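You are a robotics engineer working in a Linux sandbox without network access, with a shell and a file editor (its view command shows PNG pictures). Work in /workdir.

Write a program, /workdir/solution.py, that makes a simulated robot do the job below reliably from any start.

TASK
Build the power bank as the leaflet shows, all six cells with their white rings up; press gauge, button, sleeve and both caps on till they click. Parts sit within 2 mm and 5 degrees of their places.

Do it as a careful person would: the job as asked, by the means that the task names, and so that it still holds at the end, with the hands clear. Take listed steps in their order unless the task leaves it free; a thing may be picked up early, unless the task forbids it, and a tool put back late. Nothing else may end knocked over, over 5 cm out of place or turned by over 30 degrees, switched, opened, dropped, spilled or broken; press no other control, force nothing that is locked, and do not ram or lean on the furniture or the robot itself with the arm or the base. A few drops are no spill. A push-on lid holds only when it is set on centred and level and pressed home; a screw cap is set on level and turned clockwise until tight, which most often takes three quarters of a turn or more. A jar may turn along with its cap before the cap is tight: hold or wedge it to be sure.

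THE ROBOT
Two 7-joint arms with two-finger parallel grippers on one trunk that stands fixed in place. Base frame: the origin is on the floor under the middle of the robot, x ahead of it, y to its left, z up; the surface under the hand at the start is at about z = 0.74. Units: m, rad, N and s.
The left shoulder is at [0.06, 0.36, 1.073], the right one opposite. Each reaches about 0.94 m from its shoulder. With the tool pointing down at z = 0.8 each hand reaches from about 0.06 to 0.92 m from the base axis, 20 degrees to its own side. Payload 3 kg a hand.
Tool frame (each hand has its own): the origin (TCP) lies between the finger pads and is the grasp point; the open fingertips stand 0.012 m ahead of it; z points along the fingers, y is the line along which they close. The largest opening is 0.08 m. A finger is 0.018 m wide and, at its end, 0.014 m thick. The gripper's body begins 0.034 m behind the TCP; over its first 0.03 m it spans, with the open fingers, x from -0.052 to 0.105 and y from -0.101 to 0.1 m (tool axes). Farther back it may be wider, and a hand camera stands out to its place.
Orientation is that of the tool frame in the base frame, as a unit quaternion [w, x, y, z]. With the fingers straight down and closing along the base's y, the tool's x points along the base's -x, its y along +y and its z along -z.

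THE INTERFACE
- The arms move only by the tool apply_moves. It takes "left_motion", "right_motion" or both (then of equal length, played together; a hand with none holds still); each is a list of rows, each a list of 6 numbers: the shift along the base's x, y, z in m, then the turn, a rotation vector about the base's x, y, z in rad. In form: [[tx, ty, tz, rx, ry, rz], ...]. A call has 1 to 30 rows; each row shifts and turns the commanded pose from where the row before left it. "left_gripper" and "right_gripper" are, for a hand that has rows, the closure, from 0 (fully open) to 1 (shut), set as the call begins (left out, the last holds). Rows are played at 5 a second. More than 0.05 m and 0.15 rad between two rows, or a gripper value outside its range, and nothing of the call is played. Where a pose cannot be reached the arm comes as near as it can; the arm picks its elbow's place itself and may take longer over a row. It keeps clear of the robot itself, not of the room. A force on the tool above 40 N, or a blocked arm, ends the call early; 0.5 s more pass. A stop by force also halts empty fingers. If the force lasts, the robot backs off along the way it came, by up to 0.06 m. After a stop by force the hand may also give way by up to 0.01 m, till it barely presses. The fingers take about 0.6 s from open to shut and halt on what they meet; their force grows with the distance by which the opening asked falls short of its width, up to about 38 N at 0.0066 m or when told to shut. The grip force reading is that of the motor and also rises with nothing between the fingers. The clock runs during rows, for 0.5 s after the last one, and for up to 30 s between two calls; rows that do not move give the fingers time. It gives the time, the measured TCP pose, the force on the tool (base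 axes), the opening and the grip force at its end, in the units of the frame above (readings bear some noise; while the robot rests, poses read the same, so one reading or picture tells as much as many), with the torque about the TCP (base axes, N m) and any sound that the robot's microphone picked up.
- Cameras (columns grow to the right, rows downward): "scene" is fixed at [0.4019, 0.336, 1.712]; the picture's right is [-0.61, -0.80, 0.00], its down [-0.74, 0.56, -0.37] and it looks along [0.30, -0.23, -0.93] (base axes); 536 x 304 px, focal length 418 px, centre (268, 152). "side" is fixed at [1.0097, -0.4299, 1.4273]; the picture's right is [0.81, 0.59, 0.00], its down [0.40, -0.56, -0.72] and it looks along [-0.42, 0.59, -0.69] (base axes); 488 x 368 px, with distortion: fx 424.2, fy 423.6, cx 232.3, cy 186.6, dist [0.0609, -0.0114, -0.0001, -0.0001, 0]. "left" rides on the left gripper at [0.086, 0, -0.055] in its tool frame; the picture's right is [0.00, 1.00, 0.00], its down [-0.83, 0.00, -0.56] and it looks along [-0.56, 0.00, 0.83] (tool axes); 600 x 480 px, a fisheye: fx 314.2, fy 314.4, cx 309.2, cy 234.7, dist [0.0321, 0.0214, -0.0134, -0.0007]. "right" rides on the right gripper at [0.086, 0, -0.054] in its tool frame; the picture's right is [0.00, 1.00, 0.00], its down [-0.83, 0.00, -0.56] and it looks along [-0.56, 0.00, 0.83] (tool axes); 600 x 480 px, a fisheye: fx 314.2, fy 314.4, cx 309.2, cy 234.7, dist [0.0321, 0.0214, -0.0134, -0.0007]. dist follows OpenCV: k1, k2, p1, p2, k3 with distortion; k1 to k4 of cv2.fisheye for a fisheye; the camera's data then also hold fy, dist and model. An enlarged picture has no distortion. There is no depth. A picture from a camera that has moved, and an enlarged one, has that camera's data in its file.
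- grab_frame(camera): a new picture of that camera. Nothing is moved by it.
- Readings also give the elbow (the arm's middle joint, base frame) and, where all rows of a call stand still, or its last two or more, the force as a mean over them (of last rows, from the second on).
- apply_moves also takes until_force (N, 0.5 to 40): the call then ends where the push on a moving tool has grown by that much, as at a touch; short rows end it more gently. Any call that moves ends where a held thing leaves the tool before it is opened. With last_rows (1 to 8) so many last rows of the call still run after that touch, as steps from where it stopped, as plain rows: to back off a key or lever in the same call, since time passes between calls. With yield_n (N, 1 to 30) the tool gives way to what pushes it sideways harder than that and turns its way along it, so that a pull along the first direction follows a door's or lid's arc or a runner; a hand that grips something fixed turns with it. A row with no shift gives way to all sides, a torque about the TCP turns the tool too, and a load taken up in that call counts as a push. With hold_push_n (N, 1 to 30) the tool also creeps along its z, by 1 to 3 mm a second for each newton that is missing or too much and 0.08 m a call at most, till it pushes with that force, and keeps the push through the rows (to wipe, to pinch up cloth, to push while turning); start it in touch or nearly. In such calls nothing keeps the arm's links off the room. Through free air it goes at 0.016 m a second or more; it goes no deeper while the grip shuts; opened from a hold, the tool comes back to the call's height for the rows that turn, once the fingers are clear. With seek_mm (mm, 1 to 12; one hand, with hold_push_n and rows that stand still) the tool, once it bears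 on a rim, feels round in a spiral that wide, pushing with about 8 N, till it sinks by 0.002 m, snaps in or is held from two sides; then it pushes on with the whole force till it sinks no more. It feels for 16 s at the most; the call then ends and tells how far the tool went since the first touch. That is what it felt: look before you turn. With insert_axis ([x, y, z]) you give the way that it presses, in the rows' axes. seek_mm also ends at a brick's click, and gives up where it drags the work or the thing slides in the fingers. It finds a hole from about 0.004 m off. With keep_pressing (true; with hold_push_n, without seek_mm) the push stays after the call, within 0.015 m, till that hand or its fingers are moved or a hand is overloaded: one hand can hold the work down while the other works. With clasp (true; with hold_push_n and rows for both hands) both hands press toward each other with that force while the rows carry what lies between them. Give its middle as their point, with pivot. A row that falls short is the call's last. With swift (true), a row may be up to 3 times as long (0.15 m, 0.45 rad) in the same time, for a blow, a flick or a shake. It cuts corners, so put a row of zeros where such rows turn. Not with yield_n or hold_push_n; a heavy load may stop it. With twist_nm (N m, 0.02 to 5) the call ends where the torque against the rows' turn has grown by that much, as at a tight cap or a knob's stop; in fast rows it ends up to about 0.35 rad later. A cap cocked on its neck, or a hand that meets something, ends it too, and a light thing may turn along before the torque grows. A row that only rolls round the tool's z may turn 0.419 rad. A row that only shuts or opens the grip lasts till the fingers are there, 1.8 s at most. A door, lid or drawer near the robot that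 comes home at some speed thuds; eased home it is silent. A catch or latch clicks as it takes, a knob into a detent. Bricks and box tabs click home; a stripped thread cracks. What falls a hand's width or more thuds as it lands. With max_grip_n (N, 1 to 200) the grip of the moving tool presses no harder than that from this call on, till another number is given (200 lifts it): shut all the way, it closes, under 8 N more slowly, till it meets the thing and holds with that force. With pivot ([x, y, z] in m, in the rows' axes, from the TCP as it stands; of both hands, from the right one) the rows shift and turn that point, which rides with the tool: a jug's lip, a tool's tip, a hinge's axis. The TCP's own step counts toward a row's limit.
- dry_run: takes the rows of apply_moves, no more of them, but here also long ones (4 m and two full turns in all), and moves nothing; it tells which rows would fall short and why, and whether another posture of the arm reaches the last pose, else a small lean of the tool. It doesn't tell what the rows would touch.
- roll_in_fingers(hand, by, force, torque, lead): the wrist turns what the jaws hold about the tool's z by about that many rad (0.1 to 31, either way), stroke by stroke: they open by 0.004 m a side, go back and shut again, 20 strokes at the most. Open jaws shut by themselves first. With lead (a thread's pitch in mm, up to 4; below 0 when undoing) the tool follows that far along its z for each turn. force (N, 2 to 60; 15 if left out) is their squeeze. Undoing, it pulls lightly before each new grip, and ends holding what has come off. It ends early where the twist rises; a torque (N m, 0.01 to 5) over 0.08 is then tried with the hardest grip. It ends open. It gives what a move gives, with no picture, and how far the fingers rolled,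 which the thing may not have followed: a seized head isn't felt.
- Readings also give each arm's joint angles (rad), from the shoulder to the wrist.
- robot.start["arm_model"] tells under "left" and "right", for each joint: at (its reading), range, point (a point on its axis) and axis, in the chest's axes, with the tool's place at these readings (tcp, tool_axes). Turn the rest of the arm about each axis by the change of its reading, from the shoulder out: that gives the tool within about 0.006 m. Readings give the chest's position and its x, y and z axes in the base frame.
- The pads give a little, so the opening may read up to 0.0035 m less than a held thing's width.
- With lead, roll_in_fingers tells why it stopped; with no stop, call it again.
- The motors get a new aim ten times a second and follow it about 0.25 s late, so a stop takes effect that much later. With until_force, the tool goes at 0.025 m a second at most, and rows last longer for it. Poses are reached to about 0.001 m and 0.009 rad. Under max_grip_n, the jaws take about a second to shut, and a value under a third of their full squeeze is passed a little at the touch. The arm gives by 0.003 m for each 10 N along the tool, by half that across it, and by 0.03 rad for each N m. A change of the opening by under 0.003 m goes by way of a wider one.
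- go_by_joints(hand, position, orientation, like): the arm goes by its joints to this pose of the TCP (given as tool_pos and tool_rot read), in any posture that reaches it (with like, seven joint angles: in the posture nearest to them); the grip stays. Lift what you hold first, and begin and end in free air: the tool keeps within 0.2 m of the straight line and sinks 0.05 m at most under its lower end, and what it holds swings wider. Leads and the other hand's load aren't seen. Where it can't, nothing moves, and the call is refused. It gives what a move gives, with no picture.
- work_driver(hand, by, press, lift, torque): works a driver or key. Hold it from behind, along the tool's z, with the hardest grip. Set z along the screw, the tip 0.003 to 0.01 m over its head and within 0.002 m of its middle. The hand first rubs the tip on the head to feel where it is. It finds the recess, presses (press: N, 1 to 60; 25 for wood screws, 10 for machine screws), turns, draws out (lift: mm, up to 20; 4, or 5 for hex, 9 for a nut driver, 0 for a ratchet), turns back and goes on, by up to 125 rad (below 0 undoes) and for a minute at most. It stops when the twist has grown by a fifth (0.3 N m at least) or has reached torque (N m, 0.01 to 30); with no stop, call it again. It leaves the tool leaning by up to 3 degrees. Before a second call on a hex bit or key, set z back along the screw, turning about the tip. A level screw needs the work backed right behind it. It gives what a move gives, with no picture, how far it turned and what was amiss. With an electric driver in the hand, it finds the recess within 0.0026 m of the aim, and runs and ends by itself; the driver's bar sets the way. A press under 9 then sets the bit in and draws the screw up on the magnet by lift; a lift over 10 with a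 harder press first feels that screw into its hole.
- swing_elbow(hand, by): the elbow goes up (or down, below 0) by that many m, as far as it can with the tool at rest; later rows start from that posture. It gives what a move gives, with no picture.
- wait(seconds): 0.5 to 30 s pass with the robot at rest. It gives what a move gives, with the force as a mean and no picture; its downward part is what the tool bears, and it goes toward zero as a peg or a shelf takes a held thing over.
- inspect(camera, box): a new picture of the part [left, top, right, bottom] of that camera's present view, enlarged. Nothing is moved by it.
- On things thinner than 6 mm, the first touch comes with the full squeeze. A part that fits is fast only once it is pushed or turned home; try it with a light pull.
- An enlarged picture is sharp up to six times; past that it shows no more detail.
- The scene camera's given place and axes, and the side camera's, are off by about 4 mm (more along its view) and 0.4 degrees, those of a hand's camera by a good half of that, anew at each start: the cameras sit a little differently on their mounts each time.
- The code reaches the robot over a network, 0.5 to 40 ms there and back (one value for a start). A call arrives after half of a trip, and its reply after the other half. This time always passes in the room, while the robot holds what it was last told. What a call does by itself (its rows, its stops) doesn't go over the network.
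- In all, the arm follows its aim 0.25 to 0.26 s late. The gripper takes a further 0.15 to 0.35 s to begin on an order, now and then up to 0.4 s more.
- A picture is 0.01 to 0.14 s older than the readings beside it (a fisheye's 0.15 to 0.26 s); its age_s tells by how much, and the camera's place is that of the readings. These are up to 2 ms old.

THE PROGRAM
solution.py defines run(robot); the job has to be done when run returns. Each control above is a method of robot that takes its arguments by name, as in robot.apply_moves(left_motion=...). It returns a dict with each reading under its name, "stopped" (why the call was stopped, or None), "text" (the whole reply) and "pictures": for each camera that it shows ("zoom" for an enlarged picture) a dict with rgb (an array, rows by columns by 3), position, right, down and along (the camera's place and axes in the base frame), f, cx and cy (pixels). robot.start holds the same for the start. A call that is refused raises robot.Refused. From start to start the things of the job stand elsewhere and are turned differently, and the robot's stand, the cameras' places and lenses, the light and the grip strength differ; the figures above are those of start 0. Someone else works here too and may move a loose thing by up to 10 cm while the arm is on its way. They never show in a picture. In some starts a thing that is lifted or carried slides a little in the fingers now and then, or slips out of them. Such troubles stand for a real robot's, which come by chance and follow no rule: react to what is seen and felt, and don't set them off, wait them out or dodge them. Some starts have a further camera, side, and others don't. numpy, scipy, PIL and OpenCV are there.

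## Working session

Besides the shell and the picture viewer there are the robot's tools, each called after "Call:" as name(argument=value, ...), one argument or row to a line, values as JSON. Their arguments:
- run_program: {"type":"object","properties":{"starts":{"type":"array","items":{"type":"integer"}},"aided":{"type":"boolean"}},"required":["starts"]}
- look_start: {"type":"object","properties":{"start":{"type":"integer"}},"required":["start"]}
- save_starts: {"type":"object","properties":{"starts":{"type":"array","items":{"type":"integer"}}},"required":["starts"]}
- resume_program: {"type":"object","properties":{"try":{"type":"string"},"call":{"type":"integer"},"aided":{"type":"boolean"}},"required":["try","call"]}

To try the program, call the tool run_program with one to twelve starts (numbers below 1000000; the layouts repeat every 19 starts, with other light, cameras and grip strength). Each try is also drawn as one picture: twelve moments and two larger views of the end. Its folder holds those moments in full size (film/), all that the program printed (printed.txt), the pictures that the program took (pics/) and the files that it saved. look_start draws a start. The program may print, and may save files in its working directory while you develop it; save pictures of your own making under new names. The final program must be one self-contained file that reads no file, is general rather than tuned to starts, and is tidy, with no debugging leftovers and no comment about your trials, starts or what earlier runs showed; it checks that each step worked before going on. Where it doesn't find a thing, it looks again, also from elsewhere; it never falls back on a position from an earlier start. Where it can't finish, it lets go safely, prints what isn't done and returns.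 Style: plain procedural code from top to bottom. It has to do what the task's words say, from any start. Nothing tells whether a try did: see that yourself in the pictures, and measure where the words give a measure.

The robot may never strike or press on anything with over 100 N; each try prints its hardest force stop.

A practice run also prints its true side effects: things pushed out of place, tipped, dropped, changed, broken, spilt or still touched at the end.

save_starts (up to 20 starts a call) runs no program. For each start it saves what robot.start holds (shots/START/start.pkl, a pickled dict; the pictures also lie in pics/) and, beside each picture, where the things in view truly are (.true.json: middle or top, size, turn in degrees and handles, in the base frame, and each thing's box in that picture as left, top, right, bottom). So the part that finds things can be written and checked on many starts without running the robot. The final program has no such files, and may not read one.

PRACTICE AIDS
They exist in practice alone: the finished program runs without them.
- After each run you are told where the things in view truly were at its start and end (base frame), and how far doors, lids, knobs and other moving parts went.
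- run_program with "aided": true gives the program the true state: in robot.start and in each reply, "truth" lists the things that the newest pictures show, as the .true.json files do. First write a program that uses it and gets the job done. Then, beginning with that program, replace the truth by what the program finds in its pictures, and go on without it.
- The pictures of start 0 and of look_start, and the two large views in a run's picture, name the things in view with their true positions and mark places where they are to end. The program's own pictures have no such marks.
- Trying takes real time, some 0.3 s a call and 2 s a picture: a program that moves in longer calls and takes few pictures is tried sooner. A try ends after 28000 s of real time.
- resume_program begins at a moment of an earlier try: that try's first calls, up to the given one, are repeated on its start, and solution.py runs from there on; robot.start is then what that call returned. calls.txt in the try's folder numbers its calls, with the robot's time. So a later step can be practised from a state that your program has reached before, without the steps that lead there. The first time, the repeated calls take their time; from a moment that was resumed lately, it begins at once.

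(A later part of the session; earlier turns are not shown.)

```bash
cd /workdir; wc src/*.py; cat build.sh; cat src/p1_geometry.py src/p2_shapes.py
```

```text
   97   311  2414 src/p1_geometry.py
  203  1550 11428 src/p2_shapes.py
  198  1129  9010 src/p3_arms.py
  251  1849 13522 src/p4_fit.py
  397  2677 20794 src/p5_find.py
  243  1758 13355 src/p6_plan.py
  293  1984 15737 src/p7_act.py
  132   725  6176 src/p8_run.py
 1814 11983 92436 total
#!/bin/sh
cd /workdir; cat src/p*.py "$@" > solution.py; python3 -m py_compile solution.py
"""Builds the power bank of the leaflet with the two arms and their hand cameras.

Lengths are in metres, except in the tables of shapes, which are in millimetres.
Poses are 4 x 4 matrices in the base frame. A part's own frame has its origin in the
middle of its underside, x across it, y along it and z up.
"""
import cv2
import numpy as np
from scipy.spatial.transform import Rotation

MM = 0.001
TABLE_Z = 0.74
HANDS = ("left", "right")
UP = np.array([0.0, 0.0, 1.0])
DOWN = np.diag([-1.0, 1.0, -1.0])
RANDOM = np.random.default_rng(1)

STATE = {}


class Trouble(Exception):
    """A step didn't work; the caller may look again and repeat it."""


# ---------------------------------------------------------------- poses

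def turn(vector):
    return Rotation.from_rotvec(vector).as_matrix()


def yawed(angle):
    c, s = np.cos(angle), np.sin(angle)
    return np.array([[c, -s, 0.0], [s, c, 0.0], [0.0, 0.0, 1.0]])


def rotvec(matrix):
    return Rotation.from_matrix(matrix).as_rotvec()


def pose(position=(0, 0, 0), rotation=np.eye(3)):
    result = np.eye(4)
    result[:3, :3] = rotation
    result[:3, 3] = position
    return result


def inverse(frame):
    return pose(-frame[:3, 3] @ frame[:3, :3], frame[:3, :3].T)


def into(frame, points):
    """Points of the base frame, given in that frame."""
    return (points - frame[:3, 3]) @ frame[:3, :3]


def out_of(frame, points):
    """Points of that frame, given in the base frame."""
    return points @ frame[:3, :3].T + frame[:3, 3]


def shifted(frame, offset):
    return pose(frame[:3, 3] + offset, frame[:3, :3])


def norm(vectors):
    return np.sqrt(np.einsum("...i,...i", vectors, vectors))


def unit(vectors):
    return vectors / np.maximum(norm(vectors), 1e-12)[..., None]


def wrapped(angle):
    return (angle + np.pi) % (2 * np.pi) - np.pi


def swing(start, end):
    """The shortest rotation, as a vector, that takes one direction into another."""
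    axis = np.cross(start, end)
    if norm(axis) < 1e-9:
        axis = np.cross(start, [0.6, 0.8, 0.0]) * 1e-9
    return unit(axis) * np.arctan2(norm(axis), start @ end)


def tilt_of(frame):
    return np.arccos(np.clip(frame[2, 2], -1, 1))


def yaw_of(frame):
    level = turn(swing(frame[:3, 2], UP)) @ frame[:3, :3]
    return np.arctan2(level[1, 0], level[0, 0])


def grid(*axes):
    return np.stack(np.meshgrid(*axes, indexing="ij"), -1).reshape(-1, len(axes))


# ---------------------------------------------------------------- the shapes of the parts

def slab(width, length, radius, bottom, top, colour, at=(0, 0)):
    """A prism with rounded corners. One without a colour is cut out of those before it."""
    return (*at, width, length, radius, bottom, top, colour)


def disc(diameter, bottom, top, colour, at=(0, 0)):
    return slab(diameter, diameter, diameter / 2, bottom, top, colour, at)


CELL_PLACES = grid([-10.5, 10.5], [-21.0, 0.0, 21.0])
PIN_PLACES = grid([0.0], [-10.5, 10.5])
POCKET_PLACES = grid([-92.0, -30.0], [-60.0, -2.0, 56.0])
SWITCH_PLACE, PORT_PLACE = (0, -23), (0, 23)

SLABS = {
    "foot": [slab(52.2, 73.2, 6, 0, 4, "black"), slab(48, 69, 4, 4, 10, "black"), slab(44.7, 65.7, 2.3, 3, 10, None)],
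    "green": [slab(44, 65, 2.2, 0, 1.6, "green")] + [disc(10, 1.6, 1.9, "metal", at) for at in CELL_PLACES],
    "grey": [slab(44, 65, 2.2, 0, 11.6, "grey")] + [disc(18.9, 1.6, 11.6, None, at) for at in CELL_PLACES]
            + [disc(12, 0, 1.6, None, at) for at in CELL_PLACES],
    "cell": [disc(14, 0, 0.6, "metal"), disc(18.3, 0.6, 64.1, "purple"), disc(14, 64.1, 64.6, "white"),
             disc(7.8, 64.6, 64.9, "metal")],
    "red": [slab(44, 65, 2.2, 0, 9.6, "red")] + [disc(18.8, 0, 8, None, at) for at in CELL_PLACES]
           + [disc(12, 8, 9.6, None, at) for at in CELL_PLACES] + [disc(2.9, 9.6, 15.2, "red", at) for at in PIN_PLACES],
    "yellow": [slab(43, 64, 2.2, 0, 1.1, "yellow")] + [slab(8, 54, 0, 1.1, 1.2, "metal", (x, 0)) for x in (-10.5, 10.5)]
              + [disc(3.8, 0, 1.1, None, at) for at in PIN_PLACES],
    "blue": [slab(43, 64, 2.2, 0, 1.6, "blue"), slab(29.2, 15.2, 0, 1.6, 3.6, "black"), slab(26.7, 12.7, 0, 1.6, 3.6, None),
             slab(15.4, 8, 0, 1.6, 12.7, "metal", PORT_PLACE), slab(12.8, 5.4, 0, 1.6, 12.7, None, PORT_PLACE),
             slab(6, 6, 0, 1.6, 4.6, "metal", SWITCH_PLACE), disc(3.4, 4.6, 6.2, "black", SWITCH_PLACE),
             slab(7, 7, 0, 1.6, 5.1, "black", (-14, -23))] + [disc(3.8, 0, 1.6, None, at) for at in PIN_PLACES],
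    "gauge": [slab(26, 12, 0.5, 0, 10, "white"), slab(25, 11, 0, 9.8, 10, "black")]
             + [slab(3.6, 5, 0, 9.8, 10, "metal", (x, 0)) for x in (-8.1, -2.7, 2.7, 8.1)],
    "button": [disc(10.3, 0.2, 3.8, "orange"), disc(10, 3.8, 9.8, "orange"), disc(8.7, 9.8, 10.6, "orange")],
    "sleeve": [slab(52.3, 73.3, 6.2, 0, 80, "teal"), slab(48.75, 69.85, 3.8, 0, 80, None)],
    "top cap": [slab(48, 69, 4, 0, 4, "black"), slab(52.2, 73.2, 6, 4, 7, "black"), disc(11.4, 0, 7, None, SWITCH_PLACE),
                slab(27.4, 13.4, 1, 0, 7, None), slab(16.7, 9.3, 1, 0, 7, None, PORT_PLACE)],
    "dust cap": [slab(12, 4.8, 0.5, 0, 6.5, "white"), slab(19, 12, 2.7, 6.5, 9, "white"),
                 slab(12, 4, 1.3, 9, 17.2, "white")],
    "cell tray": [slab(260, 230, 6, 0, 5, "white"), slab(31.5, 52, 1, 5, 14, "pink", (75, -75))]
                 + [slab(25, 25, 4, 5, 18, "white", at) for at in POCKET_PLACES]
                 + [slab(19.2, 19.2, 1, 5, 18, None, at) for at in POCKET_PLACES],
    "board tray": [slab(260, 230, 6, 0, 5, "white"), slab(31.5, 52, 1, 5, 14, "pink", (-75, 75)),
                   slab(31.5, 52, 1, 5, 14, "pink", (-75, -2)), slab(19, 11.6, 1, 5, 15, "pink", (71, -88)),
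                   slab(13, 5.7, 0, 5, 15, None, (71, -88))],
    "leaflet": [slab(420, 300, 0, 0, 4, "white")],
}
COLOURS = ["air", "black", "grey", "white", "metal", "table", "green", "purple", "red", "yellow", "blue", "orange",
           "teal", "pink"]
SHAPES = {}
FINGER_EDGES = [[(8.85, 9.37, -5.82), (8.73, 9.34, 8.08)], [(8.85, 1, -5.82), (8.85, 8, -5.82)],
                [(-8.54, 1, -5.97), (-8.54, 8, -5.97)], [(8.85, 7.95, -6.21), (-8.75, 7.81, -6.37)],
                [(8.31, 1, 9.67), (8.31, 9, 9.67)]]


def outline(piece, spacing):
    """Points round a slab, with the outward normal at each."""
    x, y, width, length, radius = piece[:5]
    corners = np.array([(1, 1), (-1, 1), (-1, -1), (1, -1)]) * [width / 2 - radius, length / 2 - radius]
    points, normals = [], []
    for quarter in range(4):
        count = int(round(radius * np.pi / 2 / spacing + (0.5 if radius > 1 else 0)))
        angles = (quarter + (np.arange(count) + 0.5) / max(count, 1)) * np.pi / 2
        side = corners[(quarter + 1) % 4] - corners[quarter]
        steps = int(round(norm(side) / spacing))
        angles = np.r_[angles, np.full(steps, (quarter + 1) * np.pi / 2)]
        along = np.r_[np.zeros(count), (np.arange(steps) + 0.5) / max(steps, 1)]
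        normals.append(np.c_[np.cos(angles), np.sin(angles)])
        points.append(corners[quarter] + radius * normals[-1] + along[:, None] * side)
    return np.vstack(points) + [x, y], np.vstack(normals)


def stuff(shape, points):
    """The number of the colour of what lies at these points of a shape's own frame; 0 for air."""
    layers = shape["layers"]
    column, row = [np.clip((points[..., axis] + shape["half"][axis]) / shape["pitch"] + 1, 0, layers.shape[axis + 1] - 1).astype(int)
                   for axis in (0, 1)]
    return layers.take((np.searchsorted(shape["levels"], points[..., 2]) * layers.shape[1] + column) * layers.shape[2] + row)


def build_layers(pieces):
    sizes = np.array([piece[:7] for piece in pieces], float)
    half = (np.abs(sizes[:, :2]) + sizes[:, 2:4] / 2).max(0)
    levels, pitch = np.unique(sizes[:, 5:7]), max(0.1, half.max() / 400)
    xs, ys = [(np.arange(int(2 * side / pitch) + 4) - 0.5) * pitch - side for side in half]
    layers = np.zeros((len(levels) + 1, len(xs), len(ys)), np.uint8)
    for x, y, width, length, radius, bottom, top, colour in pieces:
        beyond_x = np.maximum(np.abs(xs - x) - width / 2 + radius, 0)[:, None]
        beyond_y = np.maximum(np.abs(ys - y) - length / 2 + radius, 0)[None]
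        within = np.hypot(beyond_x, beyond_y) <= radius
        for layer in layers[np.searchsorted(levels, bottom) + 1:np.searchsorted(levels, top) + 1]:
            layer[within] = COLOURS.index(colour or "air")
    return {"layers": layers, "levels": levels * MM, "pitch": pitch * MM, "half": half * MM, "height": levels[-1] * MM}


def build_rims(shape, pieces, spacing):
    """Points on the level edges: their places, their directions, and the way into the air from each.

    A direction is the longer the better its kind of edge can be seen.
    """
    rims = []
    for piece in pieces:
        points, normals = outline(piece, spacing)
        for z in piece[5:7]:
            place = np.c_[points, np.full(len(points), z)] * MM
            ways = np.array([np.c_[normals * out, np.full(len(points), up)] for out in (-1, 1) for up in (-1, 1)])
            around = stuff(shape, place + ways * [2 * shape["pitch"], 2 * shape["pitch"], 0.05 * MM])
            level = (around[0] == around[2]) & (around[1] == around[3])
            upright = (around[0] == around[1]) & (around[2] == around[3])
            airy = around == 0
            keep = airy.any(0) & ~level & ~upright
            plain = (airy.sum(0) == 1) & ((around == around.max(0)) | airy).all(0)
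            trust = np.where(plain, 0.15, np.where(airy[1] & airy[3], 1.0, 0.4))[:, None]
            rims.append(np.stack([place, trust * np.c_[-normals[:, 1], normals[:, 0], np.zeros(len(points))],
                                  unit((ways * airy[..., None]).sum(0))], 1)[keep])
    return np.vstack(rims)


def build_skin(shape, pieces, spacing):
    """Points spread over the faces: their places, their normals and their colours."""
    xs, ys = [np.linspace(-side, side, 2 * max(2, int(2 * side / spacing)) + 1)[1::2] for side in shape["half"] / MM]
    places = [grid(xs, ys, shape["levels"] / MM)]
    normals = [np.tile(UP, (len(places[0]), 1))]
    for piece in pieces:
        points, ways = outline(piece, spacing)
        for z in np.linspace(*piece[5:7], 2 * round((piece[6] - piece[5]) / spacing + 0.2) + 1)[1::2]:
            places.append(np.c_[points, np.full(len(points), z)])
            normals.append(np.c_[ways, np.zeros(len(points))])
    places, normals = np.vstack(places) * MM, np.vstack(normals)
    step = normals * [2 * shape["pitch"], 2 * shape["pitch"], 0.05 * MM]
    behind, ahead = stuff(shape, places - step), stuff(shape, places + step)
    keep = (behind == 0) != (ahead == 0)
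    return places[keep], (normals * np.where(ahead == 0, 1, -1)[:, None])[keep], np.maximum(behind, ahead)[keep]


def build_posts(pieces, spacing):
    """The rounded upright corners, which show as edges where the line of sight grazes them."""
    posts = []
    for x, y, width, length, radius, bottom, top, colour in pieces:
        heights = np.linspace(bottom, top, 2 * int((top - bottom) / spacing) + 1)[1::2]
        quarters = [(0, 0)] if width == length == 2 * radius else [(1, 1), (-1, 1), (-1, -1), (1, -1)]
        if colour and top - bottom > 2.5:
            posts += [[(x + a * (width / 2 - radius)) * MM, (y + b * (length / 2 - radius)) * MM, z * MM,
                       radius * MM, a, b, side] for a, b in quarters for z in heights for side in (-1, 1)]
    return np.array(posts).reshape(-1, 7)


def build_shape(pieces):
    shape = build_layers(pieces)
    spacing = max(shape["half"].max() * 2, shape["height"]) / MM / 40
    shape["rims"] = build_rims(shape, pieces, spacing)
    shape["posts"] = build_posts(pieces, spacing)
    shape["skin"], shape["normals"], shape["colours"] = build_skin(shape, pieces, 2 * spacing)
    shape["outline"] = build_rims(shape, pieces, 2.5)[:, 0]
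    shape["cloud"] = np.vstack([shape["outline"], build_skin(shape, pieces, np.clip(spacing, 3.5, 7))[0]])
    shape["corners"] = grid([-1, 1], [-1, 1], [0, 1]) * [*shape["half"], shape["height"]]
    shape["middle"] = shape["corners"].mean(0)
    shape["radius"] = norm(shape["corners"][0] - shape["middle"])
    return shape


def new_thing(name, frame):
    if name not in SHAPES:
        SHAPES[name] = build_shape(SLABS[name])
    return {"name": name, "pose": frame, "shape": SHAPES[name]}


def without(things, *left_out):
    return [thing for thing in things if not any(thing is each for each in left_out)]


def middle(thing):
    return out_of(thing["pose"], thing["shape"]["middle"])


def corners(thing):
    return out_of(thing["pose"], thing["shape"]["corners"])


def cloud(thing):
    return out_of(thing["pose"], thing["shape"]["cloud"])


def gripper_boxes(gap):
    """The gripper as boxes in the tool frame, each as its low and its high corner; y counts both ways."""
    side = gap / 2 / MM
    return MM * np.array([[(-9, side, -8), (9, side + 14, 12)], [(-10.5, side, -20), (10.5, side + 20, -8)],
                          [(-10.5, side, -36), (10.5, side + 26, -20)], [(-24, -1, -42), (24, 102, -34)],
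                          [(-33, -1, -110), (33, 103, -42)], [(-54, -1, -90), (-24, 18, -44)],
                          [(24, -1, -110), (112, 18, -46)], [(-48, -1, -260), (48, 48, -90)]])


def box_distance(boxes, points):
    """How far points of the tool frame lie outside the nearest of these boxes; below zero within one."""
    x, y, z = points[..., 0], np.abs(points[..., 1]), points[..., 2]
    nearest = np.full(x.shape, np.inf)
    for low, high in boxes:
        beyond = np.maximum(np.maximum(np.maximum(low[0] - x, x - high[0]), np.maximum(low[1] - y, y - high[1])),
                            np.maximum(low[2] - z, z - high[2]))
        nearest = np.minimum(nearest, beyond)
    return nearest
```

```bash
cd /workdir; cat src/p3_arms.py src/p6_plan.py
```

```text
# ---------------------------------------------------------------- the arms

SHOULDER = {"left": np.array([0.06, 0.36, 1.073]), "right": np.array([0.06, -0.36, 1.073])}
SIDE = {"left": 1.0, "right": -1.0}
HOME = {hand: pose([0.40, SIDE[hand] * 0.45, 1.02], DOWN) for hand in HANDS}
UPPER_ARM, FOREARM = 0.3266, 0.3928
STILL = [0.0] * 6


def other(hand):
    return "right" if hand == "left" else "left"


def reading(hand, name):
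    return np.array(STATE["reply"][f"{hand}_{name}"])


def tool(hand):
    w, x, y, z = reading(hand, "tool_rot")
    return pose(reading(hand, "tool_pos"), Rotation.from_quat([x, y, z, w]).as_matrix())


def arm_shape(hand, frames):
    """For tool poses: the wrist's place, the forearm's direction, and whether they are in reach."""
    along, ahead = frames[..., :3, 2], -frames[..., :3, 0]
    flange = frames[..., :3, 3] - 0.207 * along
    wrist = flange
    for _ in range(5):
        span = wrist - SHOULDER[hand]
        distance, out = norm(span), unit(span)
        above = unit(UP - out * out[..., 2:])
        cosine = (FOREARM ** 2 + distance ** 2 - UPPER_ARM ** 2) / (2 * FOREARM * distance)
        dip = (np.arccos(np.clip(cosine, -1, 1)) + 0.2116)[..., None]
        forearm = out * np.cos(dip) - above * np.sin(dip)
        bend = np.sum(forearm * along, -1)
        across = unit(forearm - along * bend[..., None])
        wrist = flange - 0.088 * across
    roll = -SIDE[hand] * np.arctan2(np.sum(np.cross(across, ahead) * along, -1), np.sum(across * ahead, -1))
    roll = wrapped(roll + 0.785)
    distance = norm(wrist - SHOULDER[hand])
    fine = (distance < 0.714) & (distance > 0.3) & (np.abs(roll) < 2.62) & (bend < 0.97) & (bend > -0.8)
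    return wrist, forearm, fine


def tool_angles(hand, frame):
    """The tool's lean from straight down, and its yaw counted the way the last joint has to turn."""
    lean = swing(-UP, frame[:3, 2])
    level = turn(-lean) @ frame[:3, :3] @ DOWN
    out = frame[:3, 3] - SHOULDER[hand]
    middle = np.arctan2(out[1], out[0]) - SIDE[hand] * 0.785
    return lean, middle + wrapped(np.arctan2(level[1, 0], level[0, 0]) - middle)


def between(hand, start, goal, stride=0.04, twist=0.14):
    """Tool poses that lead from one pose to another, the last one included."""
    (lean0, yaw0), (lean1, yaw1) = tool_angles(hand, start), tool_angles(hand, goal)
    shift = goal[:3, 3] - start[:3, 3]
    count = int(np.ceil(max(norm(shift) / stride, (abs(yaw1 - yaw0) + norm(lean1 - lean0)) / twist, 1)))
    return [pose(start[:3, 3] + part * shift,
                 turn(lean0 + part * (lean1 - lean0)) @ yawed(yaw0 + part * (yaw1 - yaw0)) @ DOWN)
            for part in np.arange(1, count + 1) / count]


def rows_through(start, frames):
    rows = []
    for frame in frames:
        rows.append(np.r_[frame[:3, 3] - start[:3, 3], rotvec(frame[:3, :3] @ start[:3, :3].T)])
        start = frame
    return rows


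def send(hand, rows, opening=None, **options):
    """Plays rows, and keeps track of the pose that the arm was last told to take and of what it holds."""
    if opening is not None:
        options[f"{hand}_gripper"] = float(np.clip(1 - opening / 0.08, 0, 1))
    options[f"{hand}_motion"] = [[float(value) for value in row] for row in rows]
    reply = STATE["reply"] = STATE["robot"].apply_moves(**options)
    STATE["snaps"] += sum("heard" in line and "snap" in line for line in reply["text"].splitlines())
    now, aims = tool(hand), [STATE["aim"][hand]]
    for row in np.repeat(np.array(rows) / 10, 10, 0):
        aims.append(pose(aims[-1][:3, 3] + row[:3], turn(row[3:]) @ aims[-1][:3, :3]))
    aim = min(aims[::-1], key=lambda each: norm(each[:3, 3] - now[:3, 3])) if reply["stopped"] else aims[-1]
    shift, twist = now[:3, 3] - aim[:3, 3], rotvec(now[:3, :3] @ aim[:3, :3].T)
    weight = 1.0 if norm(shift) > 2.5 * MM or norm(twist) > 0.03 else 0.25
    if not reply["stopped"] and norm(reading(hand, "contact_force")) > 6:
        weight = 0.0
    STATE["aim"][hand] = pose(aim[:3, 3] + weight * shift, turn(weight * twist) @ aim[:3, :3])
    held = STATE["held"]
    if held and held["hand"] == hand:
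        held["thing"]["pose"] = now @ held["grip"]
        if reading(hand, "finger_gap") < max(held["width"] - 6 * MM, held["width"] / 4):
            STATE.update(held=None, unsure=True)
            raise Trouble(f"the {held['thing']['name']} is not between the fingers")
    return reply["stopped"]


def play(hand, rows, opening=None, **options):
    """Plays any number of rows, up to a stop, and tells what stopped them."""
    for first in range(0, len(rows), 30):
        stopped = send(hand, rows[first:first + 30], opening if first == 0 else None, **options)
        if stopped:
            return stopped
    return None


def is_at(hand, goal, distance=3 * MM, angle=0.03):
    miss = inverse(goal) @ tool(hand)
    return norm(miss[:3, 3]) < distance and norm(rotvec(miss[:3, :3])) < angle


def move(hand, legs, stride=0.04, opening=None, **options):
    """Goes through the legs, each a list of poses, with a pause after each, and checks that the tool got to the end."""
    for _ in range(3):
        rows, frames = [], [STATE["aim"][hand]]
        for leg in legs:
            frames = frames[-1:]
            for goal in leg:
                frames += between(hand, frames[-1], goal, stride)
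            rows += rows_through(frames[0], frames[1:]) + [STILL]
        stopped = play(hand, rows + [STILL], opening, **options)
        if stopped:
            STATE["unsure"] = True
            raise Trouble(f"the {hand} arm was stopped: {stopped}")
        if is_at(hand, frames[-1]):
            return
        if not is_at(hand, frames[-1], 0.03, 0.2):
            break
        legs, opening = [frames[-1:]], None
    raise Trouble(f"the {hand} arm fell short")


def settle(hand, goal, across, height):
    """Brings the tool within these distances of a pose close by, in small steps."""
    for _ in range(14):
        now = tool(hand)
        shift, twist = goal[:3, 3] - now[:3, 3], rotvec(goal[:3, :3] @ now[:3, :3].T)
        if np.abs(shift[:2]).max() < across and abs(shift[2]) < height and abs(twist[2]) < across / 0.04:
            break
        send(hand, [0.6 * np.r_[shift, twist], STILL])


def lower(hand, depth, force, stride=0.8 * MM):
    """Goes down by that much at the most, till the push has grown by that force; tells whether it has."""
    count = int(np.ceil(max(depth, 0.1 * MM) / stride))
    return bool(play(hand, [[0, 0, -max(depth, 0) / count, 0, 0, 0]] * count + [STILL] * 2, until_force=force))


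# ---------------------------------------------------------------- the cameras

def camera_frame(picture):
    axes = np.array([picture["right"], picture["down"], picture["along"]]).T
    return pose(picture["position"], Rotation.from_matrix(axes).as_matrix())


def lens_pixels(hand, frame, points):
    """Where points lie in the whole picture of a hand camera with the tool at that pose."""
    lens = STATE["lens"][hand]
    local = into(frame @ STATE["mount"][hand], points)
    radius = np.maximum(norm(local[:, :2]), 1e-9)
    angle = np.arctan2(radius, local[:, 2])
    if lens.get("model") == "fisheye":
        spread = angle * (1 + sum(k * angle ** (2 * i + 2) for i, k in enumerate(lens["dist"])))
    else:
        spread = np.tan(np.minimum(angle, 1.4))
    return [lens["cx"], lens["cy"]] + lens["f"] * local[:, :2] * (spread / radius)[:, None]


def shoot(hand, points):
    """An enlarged picture of the region of these points."""
    pixels = lens_pixels(hand, tool(hand), points)
    size = STATE["lens"][hand]["rgb"].shape[1::-1]
    low, high = pixels.min(0), pixels.max(0)
    grow = np.maximum(100 - (high - low), 0) / 2
    low, high = np.maximum(low - grow, 0), np.minimum(high + grow, size)
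    if (high - low).min() < 30:
        raise Trouble(f"the {hand} camera doesn't see the place")
    box = [int(value) for value in np.r_[low, high]]
    picture = STATE["robot"].inspect(camera=hand, box=box)["pictures"]["zoom"]
    return {"rgb": picture["rgb"], "f": picture["f"], "centre": np.array([picture["cx"], picture["cy"]]),
            "hand": hand, "gap": float(reading(hand, "finger_gap")),
            "tool": camera_frame(picture) @ inverse(STATE["given_mount"][hand])}


def look(hand, things, margin=6 * MM):
    return shoot(hand, np.vstack([corners(thing) + margin * unit(corners(thing) - middle(thing)) for thing in things]))


def begin(robot):
    STATE.clear()
    STATE.update(robot=robot, reply=robot.start, aim={}, lens={}, mount={}, given_mount={}, white={}, snaps=0, surveys=0,
                 things=[], stack=[], held=None, hand="left", unsure=True, mistakes=[], failures=[])
    for hand in HANDS:
        picture = robot.start["pictures"].get(hand) or robot.grab_frame(camera=hand)["pictures"][hand]
        STATE["aim"][hand] = tool(hand)
        STATE["lens"][hand] = picture
        STATE["mount"][hand] = STATE["given_mount"][hand] = inverse(tool(hand)) @ camera_frame(picture)


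# ---------------------------------------------------------------- planning how to take a thing and where to put it

def sides(width, length, height):
    return [(0, y, height, 90, width) for y in (0, -18, 18)] + [(0, 0, height, 0, length)]


# Where each part can be pinched: the point, the yaw of the fingers (0: closing along its y), and its width there.
PINCHES = {
    "foot": sides(48, 69, 7), "green": sides(44, 65, 1), "grey": sides(44, 65, 6), "red": sides(44, 65, 5),
    "yellow": sides(43, 64, 1), "top cap": sides(52.2, 73.2, 5), "sleeve": sides(52.3, 73.3, 72) + [(0, 0, 40, 90, 52.3)],
    "cell": [(0, 0, height, 0, 18.3) for height in (10, 32, 55)],
    "blue": [(0, 23, 8, 90, 15.4), (0, 23, 8, 0, 8), (0, 0, 1, 90, 43)],
    "gauge": [(0, 0, 5, 90, 26), (0, 0, 5, 0, 12)],
    "button": [(0, 0, 5, 0, 10)],
    "dust cap": [(0, 0, 13, 90, 12), (0, 0, 13, 0, 4), (0, 0, 8, 90, 19), (0, 0, 8, 0, 12)],
}
HALF_TURN = pose(rotation=yawed(np.pi))
PAD_POINTS = grid(np.arange(-8.25, 9, 1.5), [0], np.arange(-3.75, 12, 1.5)) * MM
ROOMY, TIGHT = 6 * MM, 3 * MM


def is_round(thing):
    return KINDS[thing["name"]][1] == 0


def loose_things():
    return [thing for thing in without(STATE["things"], *STATE["stack"]) if thing["name"] not in SQUARELY]


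def upright_grip(x, y, tips, yaw, width, cost=0.0):
    """A grip from above: the tool's pose in the part's frame, with the fingertips at that height."""
    return {"tool": pose(np.array([x, y, tips + 12]) * MM, yawed(np.radians(yaw)) @ DOWN), "width": width * MM, "cost": cost}


def leaning_grips(thing, upward):
    """Grips that keep the fingers off the table, both as the thing lies and with that direction of it up."""
    points, grips = thing["shape"]["cloud"], []
    ups = np.array([thing["pose"][2, :3], upward])
    floors = (points @ ups.T).min(0)
    points = some(points, 400)
    offsets = grid(np.arange(-6, 7, 2), [0], np.arange(-14, -3, 0.75)) * MM
    for *centre, yaw, width in PINCHES[thing["name"]]:
        for lean in np.arange(32) * np.pi / 16:
            rotation = yawed(np.radians(yaw)) @ turn([0, lean, 0]) @ DOWN
            if (ups @ rotation[:, 2]).max() > -0.5:
                continue
            places = np.array(centre) * MM + offsets @ rotation.T
            tips = grid([-9, 9], [-width / 2 - 17, width / 2 + 17], [12]) * MM @ rotation.T
            clearance = ((places[:, None] + tips) @ ups.T - floors).min(1)
            pads = places[:, None] + (PAD_POINTS + [0, (width / 2 - 0.6) * MM, 0]) @ rotation.T
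            area = 2.25 * np.sum(stuff(thing["shape"], pads) > 0, 1)
            room = box_distance(gripper_boxes((width + 2) * MM), (points - places[:, None]) @ rotation).min(1)
            merit = np.sqrt(np.minimum(area / 150, 1)) + np.minimum(clearance.min(1) / (6 * MM), 0.4) - np.abs(offsets[:, 0]) * 10
            fine = (area > 8) & (room > 0.4 * MM) & (clearance.min(1) > 0.45 * MM)
            for best in {np.argmax(merit - 9 * ~(fine & (clearance[:, 0] > rise))) for rise in (0, 5.6 * MM)}:
                if fine[best]:
                    cost = 1.4 - merit[best] + (width > 62) + norm(np.array(centre[:2])) / 60
                    grips.append({"tool": pose(places[best], rotation), "width": width * MM, "cost": cost})
    return grips


def opening_for(width, margin):
    return min(0.08, width + 2 * margin)


def gripper_points(width, margin):
    """Points on the gripper, open for that width, and on the way that its fingers close; each with the room it needs."""
    boxes, points = gripper_boxes(opening_for(width, margin)), []
    boxes[:3, 0, 1] = width / 2
    for number, (low, high) in enumerate(boxes):
        box = grid(*[np.linspace(a, b, int((b - a) / (5 * MM if number < 2 else 14 * MM)) + 2) for a, b in zip(low, high)])
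        box = box[((box == low) | (box == high)).any(1)]
        room = np.full((len(box), 1), 0.35 * MM if number == 0 else margin + 2 * MM)
        points += [np.c_[box, room], np.c_[box * [1, -1, 1], room]]
    return np.vstack(points)


def headroom(heights, frames, points):
    """For each tool pose, how far the points stay over the heights, beyond the room that they need."""
    placed = points[:, :3] @ frames[:, :3, :3].swapaxes(1, 2) + frames[:, None, :3, 3]
    return (placed[..., 2] - points[:, 3] - heights_at(heights, placed)).min(1)


def obstacles(things):
    heights = ground(things)
    return {ROOMY: widened(heights, ROOMY), TIGHT: widened(heights, TIGHT / 2)}


def pose_costs(hand, frames, width, maps):
    """How awkward each tool pose is, infinite where it is out of reach or the gripper would hit something.

    Also gives the margin by which the fingers may open there.
    """
    wrist, _, fine = arm_shape(hand, frames)
    fine &= arm_shape(hand, frames + pose([0, 0, 0.07]) - np.eye(4))[2]
    margins = np.zeros(len(frames))
    sight = np.c_[np.linspace([25, 0, -3], [86, 0, -70], 8) * MM, np.zeros(8)]
    for margin, extra in ((TIGHT, sight[:0]), (ROOMY, sight)):
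        if fine.any():
            fine[fine] = headroom(maps[margin], frames[fine], np.vstack([gripper_points(width, margin), extra])) > 0
        margins[fine] = margin
    outward = unit((frames[:, :3, 3] - SHOULDER[hand]) * [1, 1, 0])
    costs = 3 * (1 + frames[:, 2, 2]) + np.maximum(norm(wrist - SHOULDER[hand]) - 0.66, 0) * 15 + (margins < ROOMY) \
        + 0.1 * np.sum(frames[:, :3, 0] * outward, 1)
    for failed in STATE["failures"]:
        costs += 0.7 * ((norm(frames[:, :3, 3] - failed[:3, 3]) < 0.02) & (frames[:, :3, 0] @ failed[:3, 0] > 0.85))
    return np.where(margins > 0, costs, np.inf), margins


def transfers(thing, grips, goals, goal_costs, at_pick, at_goal):
    """The ways to take the thing with one of the grips and bring it to one of the goals, the best first."""
    frame, spins = thing["pose"], 24 if is_round(thing) and abs(thing["pose"][2, 2]) > 0.95 else 1
    starts = frame @ np.array([pose(rotation=yawed(angle)) for angle in np.arange(spins) * 2 * np.pi / spins])
    plans = []
    for hand in HANDS:
        for grip in grips + [dict(grip, tool=grip["tool"] @ HALF_TURN) for grip in grips]:
            picks, margins = pose_costs(hand, starts @ grip["tool"], grip["width"], at_pick)
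            spin = np.argmin(picks)
            if np.isfinite(picks[spin]):
                puts, put_margins = pose_costs(hand, goals @ grip["tool"], grip["width"], at_goal)
                puts += goal_costs + picks[spin] + grip["cost"] + 0.2 * (hand != STATE["hand"])
                plans += [{"thing": thing, "hand": hand, "grip": grip, "spin": inverse(frame) @ starts[spin],
                           "margin": margins[spin], "goal": goals[goal], "put_margin": put_margins[goal], "cost": puts[goal]}
                          for goal in np.argsort(puts)[:6] if np.isfinite(puts[goal])]
    return sorted(plans, key=lambda plan: plan["cost"])


def member(name):
    return next(thing for thing in STATE["stack"] if thing["name"] == name)


def insertions(step, thing, things):
    """The ways to take a thing from where it lies straight to its seat."""
    if tilt_of(thing["pose"]) > 0.35 or "seats" not in step:
        return []
    goals = member(step["base"])["pose"] @ step["seats"]
    if thing["name"] == "top cap":
        goals = goals[goals[:, :3, 1] @ member("blue")["pose"][:3, 1] > 0]
    others = without(things, thing)
    plans = transfers(thing, step["grips"], goals, 0, obstacles(others), obstacles(without(others, *STATE["stack"])))
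    return [dict(plan, seat=inverse(member(step["base"])["pose"]) @ plan["goal"]) for plan in plans]


def distances_from(mask):
    return cv2.distanceTransform((~mask).astype(np.uint8), cv2.DIST_L2, 5) * GROUND_PITCH


def free_places(thing, upward, things, keep_from):
    """Poses, with that direction of the thing up, on free and flat places that both arms reach well; and their costs."""
    heights, lying = ground(without(things, thing)), resting(thing["name"], turn(swing(upward, UP)), 0)
    outline = np.vstack([cloud(lying)[::3], corners(lying) + 5 * MM * unit(corners(lying) * [1, 1, 0])]) * [1, 1, 0]
    trays = np.vstack([corners(each) for each in things if "tray" in each["name"]])
    area = cv2.fillConvexPoly(np.zeros(GROUND_SIZE, np.uint8), cv2.convexHull(ground_cells(trays)[:, ::-1].astype(np.int32)), 1)
    free = distances_from((widened(heights, GROUND_PITCH) > heights + MM) | (heights > TABLE_Z + 6 * MM) | (area == 0))
    places = (grid(*map(np.arange, GROUND_SIZE)).reshape(*GROUND_SIZE, 2) + 0.5) * GROUND_PITCH + GROUND_LOW
    reach = np.maximum(*[norm(places - SHOULDER[hand][:2]) for hand in HANDS])
    costs = 12 * np.maximum(reach - 0.72, 0) + 15 * np.maximum(norm(outline).max() + 0.025 - free, 0) \
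        + 10 * np.maximum(0.125 - distances_from(heights > TABLE_Z + 0.035), 0)
    for point, distance in keep_from + [(place, 0.05) for name, place in STATE["mistakes"] if name == "place"]:
        costs += 40 * np.maximum(distance - norm(places - point[:2]), 0)
    costs[free < np.ptp(outline[:, :2], axis=0).min() / 2] = np.inf
    goals, goal_costs = [], []
    for _ in range(24):
        cell = np.unravel_index(costs.argmin(), GROUND_SIZE)
        for yaw in np.arange(12) * np.pi / 6 if np.isfinite(costs[cell]) and len(goals) < 60 else []:
            frame = pose([*places[cell], heights[cell]], yawed(yaw))
            if np.ptp(heights_at(heights, out_of(frame, outline))) < MM:
                goals.append(frame @ lying["pose"])
                goal_costs.append(costs[cell])
        costs[norm(places - places[cell]) < 0.035] = np.inf
    return np.array(goals), np.array(goal_costs)


def stagings(thing, things, keep_from=()):
    """The ways to set a thing down on a free place: upright, or else on its side as a step toward that."""
    up, ups = thing["pose"][2, :3], [UP]
    if up[2] < 0.6 and thing["name"] not in ("green", "yellow", "blue"):
        axis = np.eye(3)[1 if thing["name"] in ("gauge", "dust cap") else 0]
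        ups += [axis * np.sign(axis @ up + 1e-6), -axis * np.sign(axis @ up + 1e-6)]
    maps = obstacles(without(things, thing))
    for upward in ups:
        grips = leaning_grips(thing, upward)
        goals, costs = free_places(thing, upward, things, list(keep_from)) if grips else ([], [])
        plans = transfers(thing, grips, goals, costs, maps, maps) if len(goals) else []
        if plans:
            return plans
    return []


def covers(upper, lower):
    """Whether one thing lies on or over another."""
    if norm(middle(upper) - middle(lower)) > upper["shape"]["radius"] + lower["shape"]["radius"]:
        return False
    points = cloud(upper)
    over = (stuff(lower["shape"], into(lower["pose"], points[:, None] - np.arange(1, 60)[:, None] * 0.8 * MM * UP)) > 0).any(1)
    return np.sum(over & (points[:, 2] > heights_at(ground([lower]), points) - MM)) > 12


def plan_among(step, targets, things):
    """The best next transfer of one of the targets, if these were all the things: to its seat, or else nearer to that."""
    targets = [thing for thing in targets if not any(covers(each, thing) for each in without(things, thing, *STATE["stack"])
                                                     if each["name"] not in SQUARELY)]
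    plans = [plan for thing in targets for plan in insertions(step, thing, things)[:1]]
    if plans:
        return min(plans, key=lambda plan: plan["cost"] - 0.5 * ("views" in plan["thing"]))
    for thing in sorted(targets, key=lambda each: tilt_of(each["pose"])):
        plans, tried = stagings(thing, things), []
        for plan in plans:
            if "seats" not in step or tilt_of(plan["goal"]) > 0.35:
                return plan
            if len(tried) < 10 and not any(np.allclose(plan["goal"], goal) for goal in tried):
                tried.append(plan["goal"])
                if insertions(step, dict(thing, pose=plan["goal"]), without(things, thing)):
                    return plan
    return None


def next_transfer(step):
    """The next transfer for a step: of its part, or else of a thing that is in the way."""
    things, loose = STATE["things"], loose_things()
    targets = [thing for thing in loose if thing["name"] == step["name"]]
    if not targets:
        STATE["unsure"] = True
        raise Trouble(f"the {step['name']} was not found")
    for thing in loose:
        if is_round(thing) and abs(thing["pose"][2, 2]) <= 0.95:
            thing["pose"] = thing["pose"] @ pose(rotation=yawed(np.arctan2(thing["pose"][2, 1], thing["pose"][2, 0])))
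    plan = plan_among(step, targets, things)
    if plan:
        return plan
    keep_from = [(middle(thing), 0.14) for thing in targets + STATE["stack"][:1]]
    near = sorted(without(loose, *targets[:1]), key=lambda thing: min(norm(middle(thing) - place) for place, _ in keep_from)
                  - 1.5 * (cloud(thing)[:, 2].max() - TABLE_Z) - 0.2 * any(covers(thing, each) for each in targets))[:5]
    for count in range(1, len(near) + 1):
        if plan_among(step, targets, without(things, *near[:count])):
            for thing in near[count - 1::-1]:
                plans = [] if any(covers(each, thing) for each in without(loose, thing)) else stagings(thing, things, keep_from)
                if plans:
                    return plans[0]
    STATE["unsure"] = True
    raise Trouble(f"there is no way to take the {step['name']}")
```

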